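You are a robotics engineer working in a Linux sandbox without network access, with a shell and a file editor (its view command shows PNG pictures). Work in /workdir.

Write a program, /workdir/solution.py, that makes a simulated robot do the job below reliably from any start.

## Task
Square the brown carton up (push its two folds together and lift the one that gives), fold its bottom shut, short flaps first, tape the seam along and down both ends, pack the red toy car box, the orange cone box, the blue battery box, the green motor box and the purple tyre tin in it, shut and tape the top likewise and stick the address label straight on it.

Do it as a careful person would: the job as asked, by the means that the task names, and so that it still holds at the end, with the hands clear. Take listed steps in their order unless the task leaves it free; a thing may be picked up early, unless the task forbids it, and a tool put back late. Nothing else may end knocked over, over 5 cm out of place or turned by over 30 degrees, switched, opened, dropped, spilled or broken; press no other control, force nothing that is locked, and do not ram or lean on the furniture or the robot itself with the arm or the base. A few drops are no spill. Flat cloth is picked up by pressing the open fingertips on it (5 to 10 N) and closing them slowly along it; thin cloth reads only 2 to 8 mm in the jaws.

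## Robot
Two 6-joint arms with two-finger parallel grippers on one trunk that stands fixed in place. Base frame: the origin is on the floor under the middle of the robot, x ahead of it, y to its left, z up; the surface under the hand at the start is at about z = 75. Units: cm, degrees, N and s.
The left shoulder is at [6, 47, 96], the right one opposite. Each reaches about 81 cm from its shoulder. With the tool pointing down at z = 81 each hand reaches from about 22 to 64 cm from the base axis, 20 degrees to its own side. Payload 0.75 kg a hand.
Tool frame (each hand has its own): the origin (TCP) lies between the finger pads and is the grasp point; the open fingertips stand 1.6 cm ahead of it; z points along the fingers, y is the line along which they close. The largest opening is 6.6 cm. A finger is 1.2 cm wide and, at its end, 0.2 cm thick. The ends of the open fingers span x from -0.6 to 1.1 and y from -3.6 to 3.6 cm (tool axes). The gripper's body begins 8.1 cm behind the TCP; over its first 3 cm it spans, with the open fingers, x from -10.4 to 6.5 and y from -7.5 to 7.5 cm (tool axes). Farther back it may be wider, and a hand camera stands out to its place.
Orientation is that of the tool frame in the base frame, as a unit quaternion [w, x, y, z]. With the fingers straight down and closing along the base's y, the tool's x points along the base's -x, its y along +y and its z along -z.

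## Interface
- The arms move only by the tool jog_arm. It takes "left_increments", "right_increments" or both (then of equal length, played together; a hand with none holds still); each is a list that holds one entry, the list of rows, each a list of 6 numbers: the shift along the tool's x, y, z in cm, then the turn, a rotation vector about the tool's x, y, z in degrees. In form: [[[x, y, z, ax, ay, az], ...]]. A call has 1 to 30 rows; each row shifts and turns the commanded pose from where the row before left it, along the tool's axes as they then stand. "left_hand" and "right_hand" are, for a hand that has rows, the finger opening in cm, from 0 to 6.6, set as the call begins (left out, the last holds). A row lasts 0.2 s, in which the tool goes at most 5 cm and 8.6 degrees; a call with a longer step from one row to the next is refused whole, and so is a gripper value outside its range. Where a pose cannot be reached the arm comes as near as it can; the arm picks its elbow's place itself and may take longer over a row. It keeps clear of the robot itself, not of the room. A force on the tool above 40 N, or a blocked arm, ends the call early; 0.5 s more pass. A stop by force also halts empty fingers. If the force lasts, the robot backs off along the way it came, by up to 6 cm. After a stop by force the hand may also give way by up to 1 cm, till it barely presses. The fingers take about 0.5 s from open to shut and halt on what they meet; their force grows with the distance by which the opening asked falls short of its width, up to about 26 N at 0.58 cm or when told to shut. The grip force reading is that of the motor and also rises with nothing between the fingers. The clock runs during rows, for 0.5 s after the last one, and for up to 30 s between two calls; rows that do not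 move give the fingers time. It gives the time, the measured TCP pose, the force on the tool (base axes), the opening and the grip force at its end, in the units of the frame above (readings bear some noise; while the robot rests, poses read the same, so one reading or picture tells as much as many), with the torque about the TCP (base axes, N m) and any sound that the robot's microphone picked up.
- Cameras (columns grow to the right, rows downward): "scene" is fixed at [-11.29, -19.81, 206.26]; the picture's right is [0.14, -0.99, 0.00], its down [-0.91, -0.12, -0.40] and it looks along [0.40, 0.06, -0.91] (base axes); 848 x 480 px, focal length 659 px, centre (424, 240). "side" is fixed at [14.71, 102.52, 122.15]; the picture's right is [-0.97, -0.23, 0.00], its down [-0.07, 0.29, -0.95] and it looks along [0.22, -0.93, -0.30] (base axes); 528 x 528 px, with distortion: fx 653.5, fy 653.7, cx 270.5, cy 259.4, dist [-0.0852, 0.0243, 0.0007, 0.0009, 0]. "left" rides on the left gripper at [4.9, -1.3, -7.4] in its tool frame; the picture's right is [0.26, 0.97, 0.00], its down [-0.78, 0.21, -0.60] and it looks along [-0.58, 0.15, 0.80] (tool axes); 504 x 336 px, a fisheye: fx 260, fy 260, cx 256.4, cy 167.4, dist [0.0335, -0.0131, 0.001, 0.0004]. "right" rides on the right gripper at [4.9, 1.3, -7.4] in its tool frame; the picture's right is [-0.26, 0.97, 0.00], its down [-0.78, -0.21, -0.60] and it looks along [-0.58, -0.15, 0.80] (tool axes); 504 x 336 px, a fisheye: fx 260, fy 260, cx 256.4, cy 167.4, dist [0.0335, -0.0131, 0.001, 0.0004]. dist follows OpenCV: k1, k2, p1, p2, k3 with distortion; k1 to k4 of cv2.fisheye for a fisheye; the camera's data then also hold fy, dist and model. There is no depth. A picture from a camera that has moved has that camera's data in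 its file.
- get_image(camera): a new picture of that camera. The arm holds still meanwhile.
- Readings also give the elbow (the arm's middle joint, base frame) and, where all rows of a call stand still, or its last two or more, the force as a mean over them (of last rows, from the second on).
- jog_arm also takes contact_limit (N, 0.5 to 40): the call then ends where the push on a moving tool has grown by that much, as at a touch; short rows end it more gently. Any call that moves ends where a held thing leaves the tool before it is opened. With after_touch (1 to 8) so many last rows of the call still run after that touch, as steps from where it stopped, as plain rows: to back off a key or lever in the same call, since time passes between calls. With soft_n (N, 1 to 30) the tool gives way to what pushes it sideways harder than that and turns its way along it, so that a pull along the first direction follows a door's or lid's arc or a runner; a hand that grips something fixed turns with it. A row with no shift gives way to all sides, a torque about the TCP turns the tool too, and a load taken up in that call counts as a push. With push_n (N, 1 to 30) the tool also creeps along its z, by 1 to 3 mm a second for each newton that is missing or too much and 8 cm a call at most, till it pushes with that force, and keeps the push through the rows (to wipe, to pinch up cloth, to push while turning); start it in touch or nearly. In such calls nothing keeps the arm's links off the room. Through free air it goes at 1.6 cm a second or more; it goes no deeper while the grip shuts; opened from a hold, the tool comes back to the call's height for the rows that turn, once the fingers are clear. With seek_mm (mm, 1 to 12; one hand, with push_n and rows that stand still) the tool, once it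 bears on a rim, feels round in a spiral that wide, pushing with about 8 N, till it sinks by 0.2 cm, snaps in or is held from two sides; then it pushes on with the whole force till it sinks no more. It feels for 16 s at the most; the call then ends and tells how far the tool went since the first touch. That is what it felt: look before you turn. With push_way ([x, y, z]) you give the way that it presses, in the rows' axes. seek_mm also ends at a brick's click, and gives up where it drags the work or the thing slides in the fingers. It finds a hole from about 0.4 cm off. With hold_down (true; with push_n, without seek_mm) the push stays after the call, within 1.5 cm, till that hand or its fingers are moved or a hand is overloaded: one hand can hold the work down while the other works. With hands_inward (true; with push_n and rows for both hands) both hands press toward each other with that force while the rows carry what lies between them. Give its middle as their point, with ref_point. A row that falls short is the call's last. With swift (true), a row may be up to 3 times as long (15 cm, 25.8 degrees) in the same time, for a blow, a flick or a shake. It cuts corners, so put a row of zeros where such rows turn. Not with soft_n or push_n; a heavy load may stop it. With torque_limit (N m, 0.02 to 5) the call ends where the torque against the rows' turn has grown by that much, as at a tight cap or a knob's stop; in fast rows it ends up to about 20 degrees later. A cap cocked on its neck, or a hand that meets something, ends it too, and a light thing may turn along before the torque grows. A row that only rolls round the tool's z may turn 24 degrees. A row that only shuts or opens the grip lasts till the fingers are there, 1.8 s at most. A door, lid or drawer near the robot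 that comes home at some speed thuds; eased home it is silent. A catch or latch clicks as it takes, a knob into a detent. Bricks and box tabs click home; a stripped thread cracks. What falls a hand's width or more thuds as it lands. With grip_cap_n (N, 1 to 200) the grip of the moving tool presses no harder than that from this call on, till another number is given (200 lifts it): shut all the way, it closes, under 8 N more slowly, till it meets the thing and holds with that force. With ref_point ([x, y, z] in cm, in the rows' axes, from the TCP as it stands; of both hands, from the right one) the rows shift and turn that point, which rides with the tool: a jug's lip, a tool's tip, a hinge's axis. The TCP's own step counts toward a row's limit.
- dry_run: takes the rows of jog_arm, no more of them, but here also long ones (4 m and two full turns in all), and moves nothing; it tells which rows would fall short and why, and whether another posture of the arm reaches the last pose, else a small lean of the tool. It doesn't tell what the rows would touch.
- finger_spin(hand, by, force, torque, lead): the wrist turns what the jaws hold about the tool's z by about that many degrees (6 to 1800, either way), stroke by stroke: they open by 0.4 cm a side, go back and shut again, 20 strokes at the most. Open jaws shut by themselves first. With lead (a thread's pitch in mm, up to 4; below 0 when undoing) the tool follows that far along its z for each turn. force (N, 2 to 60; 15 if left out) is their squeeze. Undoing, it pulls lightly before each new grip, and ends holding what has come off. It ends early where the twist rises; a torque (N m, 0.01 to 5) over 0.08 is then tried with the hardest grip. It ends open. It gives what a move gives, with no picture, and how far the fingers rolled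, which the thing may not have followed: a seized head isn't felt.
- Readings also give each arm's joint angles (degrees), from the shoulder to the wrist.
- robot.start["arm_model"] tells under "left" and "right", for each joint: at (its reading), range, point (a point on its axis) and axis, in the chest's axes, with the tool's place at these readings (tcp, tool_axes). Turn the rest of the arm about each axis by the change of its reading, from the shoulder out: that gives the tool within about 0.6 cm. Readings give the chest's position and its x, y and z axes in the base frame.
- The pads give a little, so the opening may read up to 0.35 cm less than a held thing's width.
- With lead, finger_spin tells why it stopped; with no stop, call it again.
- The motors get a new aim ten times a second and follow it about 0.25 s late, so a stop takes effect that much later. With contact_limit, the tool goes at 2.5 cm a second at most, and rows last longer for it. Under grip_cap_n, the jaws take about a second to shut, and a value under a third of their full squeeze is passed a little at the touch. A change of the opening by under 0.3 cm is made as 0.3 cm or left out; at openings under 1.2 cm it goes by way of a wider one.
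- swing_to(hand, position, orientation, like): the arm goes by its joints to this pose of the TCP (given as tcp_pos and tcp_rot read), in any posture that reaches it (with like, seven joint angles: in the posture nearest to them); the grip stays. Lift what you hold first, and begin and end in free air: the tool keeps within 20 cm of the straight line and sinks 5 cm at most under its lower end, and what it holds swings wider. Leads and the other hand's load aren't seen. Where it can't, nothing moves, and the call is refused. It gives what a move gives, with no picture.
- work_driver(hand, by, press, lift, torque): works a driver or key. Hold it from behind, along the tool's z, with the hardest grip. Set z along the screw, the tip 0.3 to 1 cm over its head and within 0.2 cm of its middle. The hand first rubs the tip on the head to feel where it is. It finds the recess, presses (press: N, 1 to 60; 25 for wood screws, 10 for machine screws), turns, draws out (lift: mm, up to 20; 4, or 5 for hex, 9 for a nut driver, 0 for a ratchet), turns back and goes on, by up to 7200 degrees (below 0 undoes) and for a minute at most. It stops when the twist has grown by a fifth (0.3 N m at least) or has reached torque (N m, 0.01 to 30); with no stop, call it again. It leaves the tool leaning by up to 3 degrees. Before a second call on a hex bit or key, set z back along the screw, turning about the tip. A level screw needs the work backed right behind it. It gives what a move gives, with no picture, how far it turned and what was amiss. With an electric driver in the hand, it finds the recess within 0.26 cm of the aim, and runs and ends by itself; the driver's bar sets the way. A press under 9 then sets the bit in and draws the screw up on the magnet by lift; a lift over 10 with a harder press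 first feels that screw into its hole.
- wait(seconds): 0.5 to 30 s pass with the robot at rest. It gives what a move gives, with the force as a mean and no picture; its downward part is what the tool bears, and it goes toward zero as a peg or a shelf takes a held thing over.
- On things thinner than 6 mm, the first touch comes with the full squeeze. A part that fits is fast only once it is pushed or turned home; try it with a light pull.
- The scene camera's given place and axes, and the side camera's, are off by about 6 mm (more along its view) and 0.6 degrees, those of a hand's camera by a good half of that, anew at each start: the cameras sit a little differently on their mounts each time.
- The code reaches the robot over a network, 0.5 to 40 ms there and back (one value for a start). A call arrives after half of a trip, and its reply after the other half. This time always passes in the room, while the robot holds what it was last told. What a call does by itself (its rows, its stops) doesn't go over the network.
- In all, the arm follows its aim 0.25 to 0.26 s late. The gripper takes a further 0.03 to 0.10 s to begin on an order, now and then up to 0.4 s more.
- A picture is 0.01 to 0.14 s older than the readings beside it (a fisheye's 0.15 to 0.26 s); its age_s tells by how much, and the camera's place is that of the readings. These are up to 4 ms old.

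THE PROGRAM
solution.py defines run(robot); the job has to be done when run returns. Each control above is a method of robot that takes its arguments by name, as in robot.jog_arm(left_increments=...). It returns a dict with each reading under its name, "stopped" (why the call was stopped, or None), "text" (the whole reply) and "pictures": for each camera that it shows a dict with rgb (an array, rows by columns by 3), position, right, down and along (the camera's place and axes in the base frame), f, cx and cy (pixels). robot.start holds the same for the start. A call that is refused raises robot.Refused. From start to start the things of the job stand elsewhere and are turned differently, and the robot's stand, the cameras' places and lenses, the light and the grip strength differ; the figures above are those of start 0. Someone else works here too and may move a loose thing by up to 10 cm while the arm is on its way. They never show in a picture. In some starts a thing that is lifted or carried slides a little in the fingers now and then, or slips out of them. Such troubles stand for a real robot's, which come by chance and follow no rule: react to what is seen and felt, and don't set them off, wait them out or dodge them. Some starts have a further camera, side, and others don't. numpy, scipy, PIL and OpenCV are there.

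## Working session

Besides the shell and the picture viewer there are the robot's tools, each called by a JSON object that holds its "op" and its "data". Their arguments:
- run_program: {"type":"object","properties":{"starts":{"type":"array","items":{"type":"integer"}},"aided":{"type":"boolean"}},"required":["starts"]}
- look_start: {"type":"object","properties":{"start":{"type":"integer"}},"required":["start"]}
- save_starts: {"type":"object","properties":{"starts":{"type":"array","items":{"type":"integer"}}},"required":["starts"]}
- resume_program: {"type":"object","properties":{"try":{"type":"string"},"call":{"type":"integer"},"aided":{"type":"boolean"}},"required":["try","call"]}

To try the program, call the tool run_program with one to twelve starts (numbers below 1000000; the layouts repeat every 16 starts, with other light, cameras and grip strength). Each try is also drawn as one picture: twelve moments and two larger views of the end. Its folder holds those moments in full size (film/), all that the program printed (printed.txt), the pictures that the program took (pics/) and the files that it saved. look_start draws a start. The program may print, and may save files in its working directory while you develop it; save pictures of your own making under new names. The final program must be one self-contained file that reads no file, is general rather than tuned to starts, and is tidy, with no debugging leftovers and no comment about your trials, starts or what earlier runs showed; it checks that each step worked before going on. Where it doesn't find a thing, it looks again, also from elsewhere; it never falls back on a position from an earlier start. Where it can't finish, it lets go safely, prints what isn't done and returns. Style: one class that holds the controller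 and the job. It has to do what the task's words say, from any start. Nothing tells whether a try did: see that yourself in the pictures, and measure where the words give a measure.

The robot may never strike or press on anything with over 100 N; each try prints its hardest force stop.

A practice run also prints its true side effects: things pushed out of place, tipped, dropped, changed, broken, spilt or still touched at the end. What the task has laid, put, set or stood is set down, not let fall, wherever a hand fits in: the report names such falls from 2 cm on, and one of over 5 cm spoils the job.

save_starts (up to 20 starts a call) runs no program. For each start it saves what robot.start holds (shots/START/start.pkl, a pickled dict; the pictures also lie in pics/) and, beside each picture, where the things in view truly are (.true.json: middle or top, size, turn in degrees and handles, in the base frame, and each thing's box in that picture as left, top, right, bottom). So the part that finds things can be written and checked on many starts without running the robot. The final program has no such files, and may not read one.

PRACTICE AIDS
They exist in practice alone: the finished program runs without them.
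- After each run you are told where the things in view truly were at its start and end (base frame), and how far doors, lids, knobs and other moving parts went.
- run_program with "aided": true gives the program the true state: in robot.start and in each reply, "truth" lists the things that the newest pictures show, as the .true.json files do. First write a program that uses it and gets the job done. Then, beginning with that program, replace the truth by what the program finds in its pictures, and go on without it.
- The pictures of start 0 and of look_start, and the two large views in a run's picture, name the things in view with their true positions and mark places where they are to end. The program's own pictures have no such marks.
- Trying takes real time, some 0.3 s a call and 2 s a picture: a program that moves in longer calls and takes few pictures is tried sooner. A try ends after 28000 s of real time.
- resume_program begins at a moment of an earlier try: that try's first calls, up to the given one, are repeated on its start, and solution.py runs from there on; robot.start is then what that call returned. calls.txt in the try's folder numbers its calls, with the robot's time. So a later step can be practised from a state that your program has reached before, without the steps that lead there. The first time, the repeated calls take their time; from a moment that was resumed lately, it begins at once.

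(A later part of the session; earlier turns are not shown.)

{"op": "run_program", "data": {"starts": [0,1,2,3,4,5,6,7], "aided": true}}

```text
start 0: the program ran to its end; ended at 2188 s after 1178 calls; force stops 0; side effects: none; picture: runs/102_start0/film.png
truly, at the start (base frame, cm): brown carton middle [42.5, -19.2, 75.2], turned -86.0 degrees; red toy car box middle [32.7, 14.3, 77.2], turned -90.0 degrees; brown carton inside top [38.1, -19.5, 82.8], turned -86.0 degrees; orange cone box middle [40.1, 14.7, 77.0], turned -90.0 degrees; blue battery box middle [47.0, 11.5, 77.2], turned -90.0 degrees; green motor box middle [41.1, 3.5, 76.9], turned -90.0 degrees; purple tyre tin middle [33.1, 3.1, 77.2], turned -90.0 degrees; address label middle [62.0, 3.2, 82.5], turned -94.0 degrees; brown carton left bottom flap middle [33.8, -16.3, 75.8], turned to 0.0 degrees (shut 90.0, open 0.0); brown carton left wall middle [42.2, -15.7, 75.8], turned to 2.0 degrees (shut 90.0, open 0.0); brown carton front bottom flap middle [33.6, -19.9, 75.2], turned to 0.0 degrees (shut 90.0, open 0.0); brown carton left top flap middle [50.7, -15.0, 75.8], turned to 0.0 degrees (shut 90.0, open 0.0); brown carton front top flap middle [51.4, -18.5, 75.2], turned to 0.0 degrees (shut 90.0, open 0.0); brown carton back wall middle [43.7, -34.1, 76.1], turned to 178.0 degrees (shut 90.0, open 0.0); brown carton back bottom flap middle [34.8, -34.8, 76.1], turned to 0.0 degrees (shut 90.0, open 0.0); grey order tray middle [39.5, 9.5, 75.6], turned -90.0 degrees
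truly, at the end (base frame, cm): brown carton middle [46.0, -9.6, 87.6], turned 174.0 degrees; red toy car box middle [32.7, 14.3, 77.2], turned -90.0 degrees; brown carton inside top [45.2, -17.2, 92.1], turned 174.0 degrees; orange cone box middle [40.1, 14.7, 77.0], turned -90.0 degrees; blue battery box middle [47.0, 11.5, 77.2], turned -90.0 degrees; green motor box middle [41.1, 3.5, 76.9], turned -90.0 degrees; purple tyre tin middle [33.1, 3.1, 77.2], turned -90.0 degrees; address label middle [62.0, 3.2, 82.5], turned -94.0 degrees; brown carton front bottom flap middle [45.6, -13.4, 92.7], turned to 90.4 degrees (shut 90.0, open 0.0); brown carton back bottom flap middle [44.4, -21.0, 93.1], turned to 84.2 degrees (shut 90.0, open 0.0); brown carton right bottom flap middle [37.6, -16.6, 92.3], turned to 90.1 degrees (shut 90.0, open 0.0); brown carton left bottom flap middle [52.3, -17.8, 92.3], turned to 90.0 degrees (shut 90.0, open 0.0); red tape gun middle [44.9, -52.1, 77.9], turned -7.0 degrees; brown carton back wall middle [44.0, -24.8, 87.6], turned to 91.9 degrees (shut 90.0, open 0.0); brown carton right wall middle [33.9, -16.1, 87.6], turned to 88.1 degrees (shut 90.0, open 0.0); brown carton left wall middle [56.1, -18.3, 87.6], turned to 88.1 degrees (shut 90.0, open 0.0)
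truly, parts that move: brown carton left bottom flap turns from 90 (shut) to 0 (open) degrees: 0 at the start, 0 to 106.4 on the way, 90 at the end; brown carton left wall turns from 90 (shut) to 0 (open) degrees: 2 at the start, 2 to 90.4 on the way, 88.1 at the end; brown carton front bottom flap turns from 90 (shut) to 0 (open) degrees: 0 at the start, -2.7 to 90.4 on the way, 90.4 at the end; brown carton left top flap turns from 90 (shut) to 0 (open) degrees: 0 at the start, 0 to 0 on the way, 0 at the end; brown carton front top flap turns from 90 (shut) to 0 (open) degrees: 0 at the start, -1 to 1.3 on the way, -0.4 at the end; brown carton back wall turns from 90 (shut) to 0 (open) degrees: 178 at the start, 89.7 to 178 on the way, 91.9 at the end; brown carton back bottom flap turns from 90 (shut) to 0 (open) degrees: 0 at the start, -2.8 to 90.4 on the way, 84.2 at the end; reverse button slides from 0 (shut) to 2 (open) mm: -0 at the start, -0 to -0 on the way, -0 at the end
While taping its bottom: some of the tape is missing
While taping its bottom: some of the tape is missing
While taping its bottom: some of the tape is missing
While taping its bottom: some of the tape is missing
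While taping its bottom: an arm was stopped on its way (stopped in row 10 (right hand): the held thing left the tool; the commanded pose is now the measured one)
FAIL taping its bottom 1178

start 1: the program ran to its end; ended at 647 s after 328 calls; force stops 0; side effects: none; picture: runs/102_start1/film.png
truly, at the start (base frame, cm): brown carton middle [43.8, -6.8, 75.2], turned -79.0 degrees; red toy car box middle [37.7, 29.3, 77.2], turned -90.0 degrees; brown carton inside top [39.5, -7.7, 82.8], turned -79.0 degrees; orange cone box middle [45.1, 29.7, 77.0], turned -90.0 degrees; blue battery box middle [52.0, 26.5, 77.2], turned -90.0 degrees; green motor box middle [46.1, 18.5, 76.9], turned -90.0 degrees; purple tyre tin middle [38.1, 18.1, 77.2], turned -90.0 degrees; address label middle [65.2, 17.9, 82.5], turned -93.0 degrees; brown carton left bottom flap middle [34.8, -5.0, 75.8], turned to 0.0 degrees (shut 90.0, open 0.0); brown carton front bottom flap middle [35.1, -8.5, 75.2], turned to 0.0 degrees (shut 90.0, open 0.0); brown carton left wall middle [43.2, -3.4, 75.8], turned to 2.0 degrees (shut 90.0, open 0.0); brown carton back bottom flap middle [38.1, -23.2, 76.1], turned to 0.0 degrees (shut 90.0, open 0.0); brown carton back wall middle [46.8, -21.5, 76.1], turned to 178.0 degrees (shut 90.0, open 0.0); brown carton left top flap middle [51.5, -1.7, 75.8], turned to 0.0 degrees (shut 90.0, open 0.0); brown carton right bottom flap middle [39.1, -26.6, 75.4], turned to -0.0 degrees (shut 90.0, open 0.0); brown carton front top flap middle [52.6, -5.1, 75.2], turned to 0.0 degrees (shut 90.0, open 0.0)
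truly, at the end (base frame, cm): brown carton middle [36.9, -12.5, 87.6], turned -128.0 degrees; red toy car box middle [37.7, 29.3, 77.2], turned -90.0 degrees; brown carton inside top [42.9, -17.3, 92.1], turned -128.0 degrees; orange cone box middle [45.1, 29.7, 77.0], turned -90.0 degrees; blue battery box middle [52.0, 26.5, 77.2], turned -90.0 degrees; green motor box middle [46.1, 18.5, 76.9], turned -90.0 degrees; purple tyre tin middle [38.1, 18.1, 77.2], turned -90.0 degrees; address label middle [65.2, 17.9, 82.5], turned -93.0 degrees; brown carton right bottom flap middle [35.8, -26.3, 96.1], turned to 0.3 degrees (shut 90.0, open 0.0); brown carton right wall middle [35.8, -26.3, 87.6], turned to 87.4 degrees (shut 90.0, open 0.0); brown carton right top flap middle [35.8, -26.3, 79.2], turned to 0.6 degrees (shut 90.0, open 0.0); brown carton back bottom flap middle [46.5, -21.0, 95.5], turned to 43.6 degrees (shut 90.0, open 0.0); brown carton back wall middle [48.5, -22.6, 87.6], turned to 92.6 degrees (shut 90.0, open 0.0); brown carton front bottom flap middle [39.1, -14.3, 95.3], turned to 47.0 degrees (shut 90.0, open 0.0); brown carton back top flap middle [48.5, -22.6, 78.8], turned to 0.7 degrees (shut 90.0, open 0.0); red tape gun middle [54.0, -40.7, 77.9], turned -8.0 degrees
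truly, parts that move: brown carton left bottom flap turns from 90 (shut) to 0 (open) degrees: 0 at the start, 0 to 111.5 on the way, 88.6 at the end; brown carton front bottom flap turns from 90 (shut) to 0 (open) degrees: 0 at the start, -2.8 to 82.3 on the way, 47 at the end; brown carton left wall turns from 90 (shut) to 0 (open) degrees: 2 at the start, 2 to 91.8 on the way, 87.4 at the end; brown carton back bottom flap turns from 90 (shut) to 0 (open) degrees: 0 at the start, -2.5 to 86.3 on the way, 43.6 at the end; brown carton back wall turns from 90 (shut) to 0 (open) degrees: 178 at the start, 88.3 to 178 on the way, 92.6 at the end; brown carton left top flap turns from 90 (shut) to 0 (open) degrees: 0 at the start, 0 to 0 on the way, 0 at the end; brown carton right bottom flap turns from 90 (shut) to 0 (open) degrees: -0 at the start, -7.3 to 2.4 on the way, 0.3 at the end; brown carton front top flap turns from 90 (shut) to 0 (open) degrees: 0 at the start, -4.1 to 2.8 on the way, 1.8 at the end
While taping its bottom: the right hand cannot reach [ 59. -31. 117.]
While taping its bottom: the carton has been moved
While taping its bottom: the right hand cannot reach [ 54. -20. 100.]
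While taping its bottom: the right hand cannot reach [ 54. -20. 100.]
While taping its bottom: the right hand cannot reach [ 54. -20. 100.]
FAIL taping its bottom 328

start 2: the program ran to its end; ended at 1011 s after 556 calls; force stops 0; side effects: none; picture: runs/102_start2/film.png
truly, at the start (base frame, cm): brown carton middle [37.9, -3.6, 75.2], turned -80.0 degrees; red toy car box middle [27.7, 29.3, 77.2], turned -90.0 degrees; brown carton inside top [33.5, -4.4, 82.8], turned -80.0 degrees; orange cone box middle [35.1, 29.7, 77.0], turned -90.0 degrees; blue battery box middle [42.0, 26.5, 77.2], turned -90.0 degrees; green motor box middle [36.1, 18.5, 76.9], turned -90.0 degrees; purple tyre tin middle [28.1, 18.1, 77.2], turned -90.0 degrees; address label middle [53.8, 16.8, 82.5], turned -90.0 degrees; grey order tray middle [34.5, 24.5, 75.6], turned -90.0 degrees; brown carton left bottom flap middle [29.0, -1.6, 75.8], turned to 0.0 degrees (shut 90.0, open 0.0); brown carton front bottom flap middle [29.2, -5.1, 75.2], turned to 0.0 degrees (shut 90.0, open 0.0); brown carton left wall middle [37.3, -0.2, 75.8], turned to 2.0 degrees (shut 90.0, open 0.0); label feeder middle [56.4, 16.8, 78.7], turned -90.0 degrees; brown carton left top flap middle [45.7, 1.3, 75.8], turned to 0.0 degrees (shut 90.0, open 0.0); brown carton front top flap middle [46.7, -2.1, 75.2], turned to 0.0 degrees (shut 90.0, open 0.0); brown carton back bottom flap middle [31.7, -19.9, 76.1], turned to 0.0 degrees (shut 90.0, open 0.0)
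truly, at the end (base frame, cm): brown carton middle [39.6, -3.5, 87.6], turned 163.0 degrees; red toy car box middle [28.0, 28.8, 77.2], turned -89.0 degrees; brown carton inside top [37.4, -10.8, 92.1], turned 163.0 degrees; orange cone box middle [35.3, 29.3, 77.0], turned -89.0 degrees; blue battery box middle [42.3, 26.2, 77.2], turned -89.0 degrees; green motor box middle [36.5, 18.1, 76.9], turned -89.0 degrees; purple tyre tin middle [28.5, 17.6, 77.2], turned -89.0 degrees; address label middle [53.8, 16.9, 82.5], turned -90.0 degrees; brown carton left bottom flap middle [44.3, -13.0, 92.3], turned to 90.0 degrees (shut 90.0, open 0.0); brown carton left wall middle [47.9, -14.2, 87.6], turned to 89.2 degrees (shut 90.0, open 0.0); brown carton back bottom flap middle [36.0, -14.5, 92.8], turned to 88.6 degrees (shut 90.0, open 0.0); carton leaflet middle [72.9, -16.5, 88.3], turned -79.0 degrees; brown carton front bottom flap middle [38.5, -7.2, 92.7], turned to 90.3 degrees (shut 90.0, open 0.0); red tape gun middle [50.4, -30.1, 77.9], turned 161.0 degrees; brown carton back wall middle [34.9, -18.1, 87.6], turned to 90.8 degrees (shut 90.0, open 0.0); brown carton left top flap middle [47.9, -14.1, 79.2], turned to 0.8 degrees (shut 90.0, open 0.0)
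truly, parts that move: brown carton left bottom flap turns from 90 (shut) to 0 (open) degrees: 0 at the start, 0 to 119.2 on the way, 90 at the end; brown carton front bottom flap turns from 90 (shut) to 0 (open) degrees: 0 at the start, -3.1 to 90.4 on the way, 90.3 at the end; brown carton left wall turns from 90 (shut) to 0 (open) degrees: 2 at the start, 2 to 94.8 on the way, 89.2 at the end; brown carton left top flap turns from 90 (shut) to 0 (open) degrees: 0 at the start, 0 to 5.9 on the way, 0.8 at the end; brown carton front top flap turns from 90 (shut) to 0 (open) degrees: 0 at the start, 0 to 2.3 on the way, 1.5 at the end; brown carton back bottom flap turns from 90 (shut) to 0 (open) degrees: 0 at the start, -3.2 to 90.4 on the way, 88.6 at the end; brown carton right bottom flap turns from 90 (shut) to 0 (open) degrees: -0 at the start, -0 to 90.1 on the way, 90 at the end; brown carton back wall turns from 90 (shut) to 0 (open) degrees: 178 at the start, 85.2 to 178 on the way, 90.8 at the end
While taping its bottom: some of the tape is missing
While taping its bottom: an arm was stopped on its way (stopped in row 1 (right hand): the held thing left the tool; the commanded pose is now the measured one)
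While taping its bottom: the right hand cannot reach [ 62. -29.  99.]
While taping its bottom: the right hand cannot reach [ 62. -29.  99.]
While taping its bottom: the right hand cannot reach [ 62. -29.  99.]
FAIL taping its bottom 556

start 3: the program ran to its end; ended at 483 s after 245 calls; force stops 2, the hardest at 47 N; side effects: parcel front bottom is still touched; picture: runs/102_start3/film.png
truly, at the start (base frame, cm): brown carton middle [38.3, -6.0, 75.2], turned -101.0 degrees; red toy car box middle [32.7, 24.3, 77.2], turned -90.0 degrees; brown carton inside top [33.9, -5.2, 82.8], turned -101.0 degrees; orange cone box middle [40.1, 24.7, 77.0], turned -90.0 degrees; blue battery box middle [47.0, 21.5, 77.2], turned -90.0 degrees; green motor box middle [41.1, 13.5, 76.9], turned -90.0 degrees; purple tyre tin middle [33.1, 13.1, 77.2], turned -90.0 degrees; address label middle [59.4, 12.7, 82.5], turned -83.0 degrees; grey order tray middle [39.5, 19.5, 75.6], turned -90.0 degrees; brown carton front bottom flap middle [29.6, -4.3, 75.2], turned to 0.0 degrees (shut 90.0, open 0.0); brown carton left wall middle [39.0, -2.6, 75.8], turned to 2.0 degrees (shut 90.0, open 0.0); brown carton left bottom flap middle [30.6, -0.9, 75.8], turned to 0.0 degrees (shut 90.0, open 0.0); brown carton back wall middle [35.4, -20.7, 76.1], turned to 178.0 degrees (shut 90.0, open 0.0); brown carton back bottom flap middle [26.7, -19.0, 76.1], turned to 0.0 degrees (shut 90.0, open 0.0); brown carton right wall middle [34.7, -24.2, 75.4], turned to 2.0 degrees (shut 90.0, open 0.0); brown carton front top flap middle [47.0, -7.7, 75.2], turned to 0.0 degrees (shut 90.0, open 0.0)
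truly, at the end (base frame, cm): brown carton middle [28.3, -8.1, 80.6], turned -130.0 degrees; red toy car box middle [32.7, 24.3, 77.2], turned -90.0 degrees; brown carton inside top [28.2, -8.0, 89.5], turned -130.0 degrees; orange cone box middle [40.1, 24.7, 77.0], turned -90.0 degrees; blue battery box middle [47.0, 21.5, 77.2], turned -90.0 degrees; green motor box middle [41.1, 13.5, 76.9], turned -90.0 degrees; purple tyre tin middle [33.1, 13.1, 77.2], turned -90.0 degrees; address label middle [59.4, 12.7, 82.5], turned -83.0 degrees; brown carton back bottom flap middle [27.2, -8.8, 98.1], turned to 3.2 degrees (shut 90.0, open 0.0); brown carton back wall middle [33.2, -13.9, 93.9], turned to 95.0 degrees (shut 90.0, open 0.0); brown carton back top flap middle [39.2, -19.0, 90.0], turned to -6.4 degrees (shut 90.0, open 0.0); brown carton right bottom flap middle [17.8, -14.8, 91.4], turned to -0.6 degrees (shut 90.0, open 0.0); brown carton left bottom flap middle [31.3, -1.0, 90.4], turned to 56.7 degrees (shut 90.0, open 0.0); brown carton left wall middle [38.0, -2.5, 87.3], turned to 85.0 degrees (shut 90.0, open 0.0); brown carton left top flap middle [43.6, -7.2, 83.1], turned to -0.4 degrees (shut 90.0, open 0.0); brown carton right wall middle [23.5, -19.5, 87.3], turned to 85.0 degrees (shut 90.0, open 0.0)
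truly, parts that move: brown carton front bottom flap turns from 90 (shut) to 0 (open) degrees: 0 at the start, -31.5 to 15 on the way, -3.3 at the end; brown carton left wall turns from 90 (shut) to 0 (open) degrees: 2 at the start, 2 to 96 on the way, 85 at the end; brown carton left bottom flap turns from 90 (shut) to 0 (open) degrees: 0 at the start, 0 to 103.5 on the way, 56.7 at the end; brown carton back wall turns from 90 (shut) to 0 (open) degrees: 178 at the start, 84 to 178 on the way, 95 at the end; brown carton back bottom flap turns from 90 (shut) to 0 (open) degrees: 0 at the start, -6.1 to 37.9 on the way, 3.2 at the end; brown carton right wall turns from 90 (shut) to 0 (open) degrees: 2 at the start, 2 to 96 on the way, 85 at the end; brown carton front top flap turns from 90 (shut) to 0 (open) degrees: 0 at the start, -1.4 to 7.3 on the way, 7.3 at the end; brown carton right bottom flap turns from 90 (shut) to 0 (open) degrees: -0 at the start, -10.6 to 1.4 on the way, -0.6 at the end
While folding its bottom shut: the right hand cannot reach [ 47. -34. 105.]
While folding its bottom shut: an arm was stopped on its way (stopped in row 24 (right hand): the force on the tool passed its limit at 47 N (the readings are from after the stop); the commanded pose is now the measured one)
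While taping its bottom: an arm was stopped on its way (stopped in row 5 (left hand): the force on the tool passed its limit at 42 N (the readings are from after the stop); the commanded pose is now the measured one)
While taping its bottom: the carton has been moved
While taping its bottom: the carton has been moved
While taping its bottom: the carton has been moved
While taping its bottom: the carton has been moved
FAIL taping its bottom 245

start 4: the program ran to its end; ended at 817 s after 420 calls; force stops 0; side effects: none; picture: runs/102_start4/film.png
truly, at the start (base frame, cm): brown carton middle [38.5, -1.5, 75.2], turned -79.0 degrees; red toy car box middle [41.1, 32.6, 77.2], turned -179.0 degrees; brown carton inside top [34.1, -2.3, 82.8], turned -79.0 degrees; orange cone box middle [41.6, 25.2, 77.0], turned -179.0 degrees; blue battery box middle [38.5, 18.2, 77.2], turned -179.0 degrees; green motor box middle [30.4, 24.0, 76.9], turned -179.0 degrees; purple tyre tin middle [29.9, 32.0, 77.2], turned -179.0 degrees; address label middle [62.0, 12.8, 82.5], turned -97.0 degrees; brown carton left wall middle [37.8, 2.0, 75.8], turned to 2.0 degrees (shut 90.0, open 0.0); brown carton left bottom flap middle [29.5, 0.4, 75.8], turned to 0.0 degrees (shut 90.0, open 0.0); grey order tray middle [36.4, 25.7, 75.6], turned -179.0 degrees; brown carton front bottom flap middle [29.8, -3.2, 75.2], turned to 0.0 degrees (shut 90.0, open 0.0); brown carton left top flap middle [46.1, 3.6, 75.8], turned to 0.0 degrees (shut 90.0, open 0.0); brown carton back wall middle [41.3, -16.2, 76.1], turned to 178.0 degrees (shut 90.0, open 0.0); brown carton front top flap middle [47.2, 0.2, 75.2], turned to 0.0 degrees (shut 90.0, open 0.0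); brown carton back bottom flap middle [32.6, -17.9, 76.1], turned to 0.0 degrees (shut 90.0, open 0.0)
truly, at the end (base frame, cm): brown carton middle [34.4, -4.2, 87.6], turned -128.0 degrees; red toy car box middle [41.1, 32.6, 77.2], turned -179.0 degrees; brown carton inside top [40.4, -9.0, 92.1], turned -128.0 degrees; orange cone box middle [41.6, 25.2, 77.0], turned -179.0 degrees; blue battery box middle [38.5, 18.2, 77.2], turned -179.0 degrees; green motor box middle [30.4, 24.0, 76.9], turned -179.0 degrees; purple tyre tin middle [29.9, 32.0, 77.2], turned -179.0 degrees; address label middle [62.0, 12.8, 82.5], turned -97.0 degrees; brown carton right bottom flap middle [33.3, -18.0, 96.1], turned to 0.5 degrees (shut 90.0, open 0.0); brown carton right wall middle [33.3, -18.0, 87.6], turned to 87.4 degrees (shut 90.0, open 0.0); brown carton right top flap middle [33.3, -18.0, 79.1], turned to 0.5 degrees (shut 90.0, open 0.0); brown carton back bottom flap middle [43.7, -12.4, 95.1], turned to 50.8 degrees (shut 90.0, open 0.0); brown carton back wall middle [46.0, -14.3, 87.6], turned to 92.6 degrees (shut 90.0, open 0.0); red tape gun middle [48.1, -43.4, 77.9], turned 23.0 degrees; brown carton front bottom flap middle [36.5, -5.8, 95.4], turned to 44.0 degrees (shut 90.0, open 0.0); brown carton back top flap middle [46.0, -14.3, 78.8], turned to 0.2 degrees (shut 90.0, open 0.0)
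truly, parts that move: brown carton left wall turns from 90 (shut) to 0 (open) degrees: 2 at the start, 2 to 91.5 on the way, 87.4 at the end; brown carton left bottom flap turns from 90 (shut) to 0 (open) degrees: 0 at the start, 0 to 109.4 on the way, 89.3 at the end; brown carton front bottom flap turns from 90 (shut) to 0 (open) degrees: 0 at the start, -2.6 to 86 on the way, 44 at the end; brown carton left top flap turns from 90 (shut) to 0 (open) degrees: 0 at the start, 0 to 0 on the way, 0 at the end; brown carton back wall turns from 90 (shut) to 0 (open) degrees: 178 at the start, 87 to 178 on the way, 92.6 at the end; brown carton front top flap turns from 90 (shut) to 0 (open) degrees: 0 at the start, -1.3 to 5.2 on the way, 5.2 at the end; brown carton back bottom flap turns from 90 (shut) to 0 (open) degrees: 0 at the start, -2.4 to 87.1 on the way, 50.8 at the end; brown carton right bottom flap turns from 90 (shut) to 0 (open) degrees: -0 at the start, -9.7 to 10.2 on the way, 0.5 at the end
While folding its bottom shut: the left flap is jammed
While taping its bottom: the right hand cannot reach [ 60. -32. 117.]
While taping its bottom: the right hand cannot reach [ 61. -29. 117.]
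While taping its bottom: the right hand cannot reach [ 52. -12. 100.]
While taping its bottom: the right hand cannot reach [ 52. -12. 100.]
While taping its bottom: the right hand cannot reach [ 52. -12. 100.]
FAIL taping its bottom 420

start 5: the program ran to its end; ended at 2220 s after 1228 calls; force stops 0; side effects: parcel front bottom is still touched; picture: runs/102_start5/film.png
truly, at the start (base frame, cm): brown carton middle [46.0, -13.6, 75.2], turned -85.0 degrees; red toy car box middle [37.7, 19.3, 77.2], turned -90.0 degrees; brown carton inside top [41.5, -14.0, 82.8], turned -85.0 degrees; orange cone box middle [45.1, 19.7, 77.0], turned -90.0 degrees; blue battery box middle [52.0, 16.5, 77.2], turned -90.0 degrees; green motor box middle [46.1, 8.5, 76.9], turned -90.0 degrees; purple tyre tin middle [38.1, 8.1, 77.2], turned -90.0 degrees; address label middle [62.8, 7.4, 82.5], turned -91.0 degrees; grey order tray middle [44.5, 14.5, 75.6], turned -90.0 degrees; brown carton left bottom flap middle [37.2, -10.9, 75.8], turned to 0.0 degrees (shut 90.0, open 0.0); brown carton front bottom flap middle [37.1, -14.4, 75.2], turned to 0.0 degrees (shut 90.0, open 0.0); brown carton left wall middle [45.7, -10.1, 75.8], turned to 2.0 degrees (shut 90.0, open 0.0); brown carton back bottom flap middle [38.5, -29.3, 76.1], turned to 0.0 degrees (shut 90.0, open 0.0); label feeder middle [65.4, 7.3, 78.7], turned -91.0 degrees; brown carton right bottom flap middle [39.2, -32.8, 75.4], turned to -0.0 degrees (shut 90.0, open 0.0); brown carton back wall middle [47.3, -28.5, 76.1], turned to 178.0 degrees (shut 90.0, open 0.0)
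truly, at the end (base frame, cm): brown carton middle [42.6, -3.5, 87.6], turned 165.0 degrees; red toy car box middle [37.7, 19.3, 77.2], turned -90.0 degrees; brown carton inside top [40.6, -10.9, 92.1], turned 165.0 degrees; orange cone box middle [45.1, 19.7, 77.0], turned -90.0 degrees; blue battery box middle [52.0, 16.5, 77.2], turned -90.0 degrees; green motor box middle [46.1, 8.5, 76.9], turned -90.0 degrees; purple tyre tin middle [38.1, 8.1, 77.2], turned -90.0 degrees; address label middle [62.8, 7.4, 82.5], turned -91.0 degrees; brown carton front bottom flap middle [41.6, -7.2, 92.7], turned to 90.3 degrees (shut 90.0, open 0.0); brown carton back bottom flap middle [39.1, -14.5, 93.0], turned to 85.4 degrees (shut 90.0, open 0.0); brown carton right bottom flap middle [33.2, -9.1, 92.3], turned to 90.0 degrees (shut 90.0, open 0.0); brown carton left bottom flap middle [47.5, -12.7, 92.3], turned to 90.0 degrees (shut 90.0, open 0.0); brown carton back wall middle [38.1, -18.2, 87.6], turned to 92.2 degrees (shut 90.0, open 0.0); brown carton right wall middle [29.6, -8.0, 87.6], turned to 87.8 degrees (shut 90.0, open 0.0); brown carton left wall middle [51.2, -13.8, 87.6], turned to 87.8 degrees (shut 90.0, open 0.0); brown carton front top flap middle [42.6, -3.5, 78.8], turned to 0.2 degrees (shut 90.0, open 0.0)
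truly, parts that move: brown carton left bottom flap turns from 90 (shut) to 0 (open) degrees: 0 at the start, 0 to 111.9 on the way, 90 at the end; brown carton front bottom flap turns from 90 (shut) to 0 (open) degrees: 0 at the start, -10.1 to 90.4 on the way, 90.3 at the end; brown carton left wall turns from 90 (shut) to 0 (open) degrees: 2 at the start, 2 to 91.2 on the way, 87.8 at the end; brown carton back bottom flap turns from 90 (shut) to 0 (open) degrees: 0 at the start, -1.5 to 90.4 on the way, 85.4 at the end; brown carton right bottom flap turns from 90 (shut) to 0 (open) degrees: -0 at the start, -0 to 97.2 on the way, 90 at the end; brown carton back wall turns from 90 (shut) to 0 (open) degrees: 178 at the start, 88.8 to 178 on the way, 92.2 at the end; brown carton left top flap turns from 90 (shut) to 0 (open) degrees: 0 at the start, 0 to 0 on the way, 0 at the end; brown carton front top flap turns from 90 (shut) to 0 (open) degrees: 0 at the start, 0 to 2.1 on the way, 0.2 at the end
While taping its bottom: some of the tape is missing
While taping its bottom: some of the tape is missing
While taping its bottom: an arm was stopped on its way (stopped in row 18 (right hand): the held thing left the tool; the commanded pose is now the measured one)
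While taping its bottom: some of the tape is missing
While taping its bottom: an arm was stopped on its way (stopped in row 17 (right hand): the held thing left the tool; the commanded pose is now the measured one)
FAIL taping its bottom 1228

start 6: the program ran to its end; ended at 745 s after 393 calls; force stops 1, the hardest at 40 N; side effects: parcel back is still touched; picture: runs/102_start6/film.png
truly, at the start (base frame, cm): brown carton middle [43.0, -10.9, 75.2], turned -114.0 degrees; red toy car box middle [32.7, 24.3, 77.2], turned -90.0 degrees; brown carton inside top [39.0, -9.1, 82.8], turned -114.0 degrees; orange cone box middle [40.1, 24.7, 77.0], turned -90.0 degrees; blue battery box middle [47.0, 21.5, 77.2], turned -90.0 degrees; green motor box middle [41.1, 13.5, 76.9], turned -90.0 degrees; purple tyre tin middle [33.1, 13.1, 77.2], turned -90.0 degrees; address label middle [58.3, 13.8, 82.5], turned -91.0 degrees; brown carton left bottom flap middle [36.7, -4.3, 75.8], turned to 0.0 degrees (shut 90.0, open 0.0); brown carton front bottom flap middle [34.9, -7.3, 75.2], turned to 0.0 degrees (shut 90.0, open 0.0); brown carton left wall middle [44.4, -7.6, 75.8], turned to 2.0 degrees (shut 90.0, open 0.0); brown carton back bottom flap middle [28.9, -21.1, 76.1], turned to 0.0 degrees (shut 90.0, open 0.0); brown carton back wall middle [37.1, -24.6, 76.1], turned to 178.0 degrees (shut 90.0, open 0.0); brown carton right bottom flap middle [27.9, -24.4, 75.4], turned to -0.0 degrees (shut 90.0, open 0.0); brown carton left top flap middle [52.2, -11.0, 75.8], turned to 0.0 degrees (shut 90.0, open 0.0); brown carton front top flap middle [51.2, -14.4, 75.2], turned to 0.0 degrees (shut 90.0, open 0.0)
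truly, at the end (base frame, cm): brown carton middle [33.0, 17.4, 87.3], turned -89.0 degrees; red toy car box middle [35.9, 21.7, 77.2], turned -85.0 degrees; brown carton inside top [28.4, 17.6, 79.6], turned -89.0 degrees; orange cone box middle [40.2, 20.1, 77.0], turned -85.0 degrees; blue battery box middle [46.3, 16.9, 77.2], turned -90.0 degrees; green motor box middle [40.4, 8.7, 76.9], turned -91.0 degrees; purple tyre tin middle [35.6, 5.2, 77.2], turned -125.0 degrees; address label middle [58.3, 13.8, 82.5], turned -91.0 degrees; brown carton back top flap middle [15.2, 16.3, 87.5], turned to -0.8 degrees (shut 90.0, open 0.0); brown carton left top flap middle [21.9, 27.9, 91.4], turned to -1.0 degrees (shut 90.0, open 0.0); brown carton front top flap middle [27.0, 17.0, 93.0], turned to 39.6 degrees (shut 90.0, open 0.0); brown carton back wall middle [19.6, 16.8, 79.7], turned to 92.6 degrees (shut 90.0, open 0.0); brown carton right top flap middle [22.4, 5.6, 90.4], turned to 0.9 degrees (shut 90.0, open 0.0); brown carton left wall middle [26.0, 28.3, 84.0], turned to 87.4 degrees (shut 90.0, open 0.0); brown carton left bottom flap middle [28.6, 24.7, 79.7], turned to 88.8 degrees (shut 90.0, open 0.0); brown carton right wall middle [26.5, 5.9, 83.0], turned to 87.4 degrees (shut 90.0, open 0.0)
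truly, parts that move: brown carton left bottom flap turns from 90 (shut) to 0 (open) degrees: 0 at the start, 0 to 118.6 on the way, 88.8 at the end; brown carton front bottom flap turns from 90 (shut) to 0 (open) degrees: 0 at the start, -3.1 to 87.5 on the way, 50.7 at the end; brown carton left wall turns from 90 (shut) to 0 (open) degrees: 2 at the start, 2 to 92.9 on the way, 87.4 at the end; brown carton back bottom flap turns from 90 (shut) to 0 (open) degrees: 0 at the start, -1.5 to 90.3 on the way, -1.4 at the end; brown carton back wall turns from 90 (shut) to 0 (open) degrees: 178 at the start, 87.1 to 178 on the way, 92.6 at the end; brown carton right bottom flap turns from 90 (shut) to 0 (open) degrees: -0 at the start, -0 to 94.2 on the way, 85.4 at the end; brown carton left top flap turns from 90 (shut) to 0 (open) degrees: 0 at the start, -1.3 to 0 on the way, -1 at the end; brown carton front top flap turns from 90 (shut) to 0 (open) degrees: 0 at the start, 0 to 69.7 on the way, 39.6 at the end
While taping its bottom: an arm was stopped on its way (stopped in row 16 (left hand): the force on the tool passed its limit at 40 N (the readings are from after the stop); the commanded pose is now the measured one)
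While taping its bottom: the left hand cannot reach [ 36.  18. 104.]
While taping its bottom: the right hand cannot reach [ 11.  44. 110.]
While taping its bottom: the right hand cannot reach [ 13.  12. 100.]
While taping its bottom: the right hand cannot reach [ 13.  12. 100.]
FAIL taping its bottom 393

start 7: the program ran to its end; ended at 522 s after 276 calls; force stops 0; side effects: none; picture: runs/102_start7/film.png
truly, at the start (base frame, cm): brown carton middle [43.2, -3.4, 75.2], turned -74.0 degrees; red toy car box middle [32.9, 17.5, 77.2], turned -9.0 degrees; brown carton inside top [38.9, -4.6, 82.8], turned -74.0 degrees; orange cone box middle [33.7, 24.9, 77.0], turned -9.0 degrees; blue battery box middle [37.9, 31.2, 77.2], turned -9.0 degrees; green motor box middle [44.9, 24.1, 76.9], turned -9.0 degrees; purple tyre tin middle [44.0, 16.2, 77.2], turned -9.0 degrees; address label middle [60.9, 18.4, 82.5], turned -97.0 degrees; grey order tray middle [38.7, 23.5, 75.6], turned -9.0 degrees; remote control middle [61.2, 44.0, 76.3], turned -86.0 degrees; plastic pot plant middle [61.4, 53.4, 82.3], turned -90.0 degrees; brown carton left bottom flap middle [34.1, -2.3, 75.8], turned to 0.0 degrees (shut 90.0, open 0.0); brown carton front bottom flap middle [34.7, -5.8, 75.2], turned to 0.0 degrees (shut 90.0, open 0.0); label feeder middle [63.5, 18.1, 78.7], turned -97.0 degrees; brown carton left wall middle [42.3, 0.0, 75.8], turned to 2.0 degrees (shut 90.0, open 0.0); plush bee middle [71.7, 31.7, 77.8]
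truly, at the end (base frame, cm): brown carton middle [58.7, -23.8, 87.6], turned 105.0 degrees; red toy car box middle [32.9, 17.5, 77.2], turned -9.0 degrees; brown carton inside top [51.3, -25.8, 92.1], turned 105.0 degrees; orange cone box middle [33.7, 24.9, 77.0], turned -9.0 degrees; blue battery box middle [40.3, 29.3, 77.2], turned -7.0 degrees; green motor box middle [44.9, 24.1, 76.9], turned -9.0 degrees; purple tyre tin middle [44.0, 16.2, 77.2], turned -9.0 degrees; address label middle [60.9, 18.4, 82.5], turned -97.0 degrees; brown carton left bottom flap middle [53.9, -31.4, 94.3], turned to 58.6 degrees (shut 90.0, open 0.0); brown carton back bottom flap middle [44.6, -23.5, 96.3], turned to 20.4 degrees (shut 90.0, open 0.0); brown carton front bottom flap middle [60.1, -23.4, 96.2], turned to -22.2 degrees (shut 90.0, open 0.0); brown carton right bottom flap middle [48.2, -12.8, 96.1], turned to -2.9 degrees (shut 90.0, open 0.0); brown carton right wall middle [48.1, -13.0, 87.6], turned to 74.5 degrees (shut 90.0, open 0.0); brown carton left wall middle [53.9, -34.6, 87.6], turned to 74.5 degrees (shut 90.0, open 0.0); brown carton back wall middle [43.4, -23.8, 87.6], turned to 105.5 degrees (shut 90.0, open 0.0); brown carton right top flap middle [48.1, -12.9, 79.1], turned to -1.4 degrees (shut 90.0, open 0.0)
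truly, parts that move: brown carton left bottom flap turns from 90 (shut) to 0 (open) degrees: 0 at the start, 0 to 107.6 on the way, 58.6 at the end; brown carton front bottom flap turns from 90 (shut) to 0 (open) degrees: 0 at the start, -40.3 to 30.1 on the way, -22.2 at the end; brown carton left wall turns from 90 (shut) to 0 (open) degrees: 2 at the start, 2 to 93.8 on the way, 74.5 at the end; brown carton back bottom flap turns from 90 (shut) to 0 (open) degrees: 0 at the start, -11.9 to 40.4 on the way, 20.4 at the end; brown carton right bottom flap turns from 90 (shut) to 0 (open) degrees: -0 at the start, -12.1 to 8.1 on the way, -2.9 at the end; brown carton left top flap turns from 90 (shut) to 0 (open) degrees: 0 at the start, -0.5 to 1.4 on the way, -0.5 at the end; brown carton front top flap turns from 90 (shut) to 0 (open) degrees: 0 at the start, -10.5 to 16.6 on the way, 16.5 at the end; brown carton back wall turns from 90 (shut) to 0 (open) degrees: 178 at the start, 85.2 to 178 on the way, 105.5 at the end
While folding its bottom shut: the left flap is jammed
While folding its bottom shut: the left flap is jammed
While folding its bottom shut: the right flap is jammed
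While folding its bottom shut: the right flap is jammed
While folding its bottom shut: the carton has been moved
FAIL folding its bottom shut 276
```

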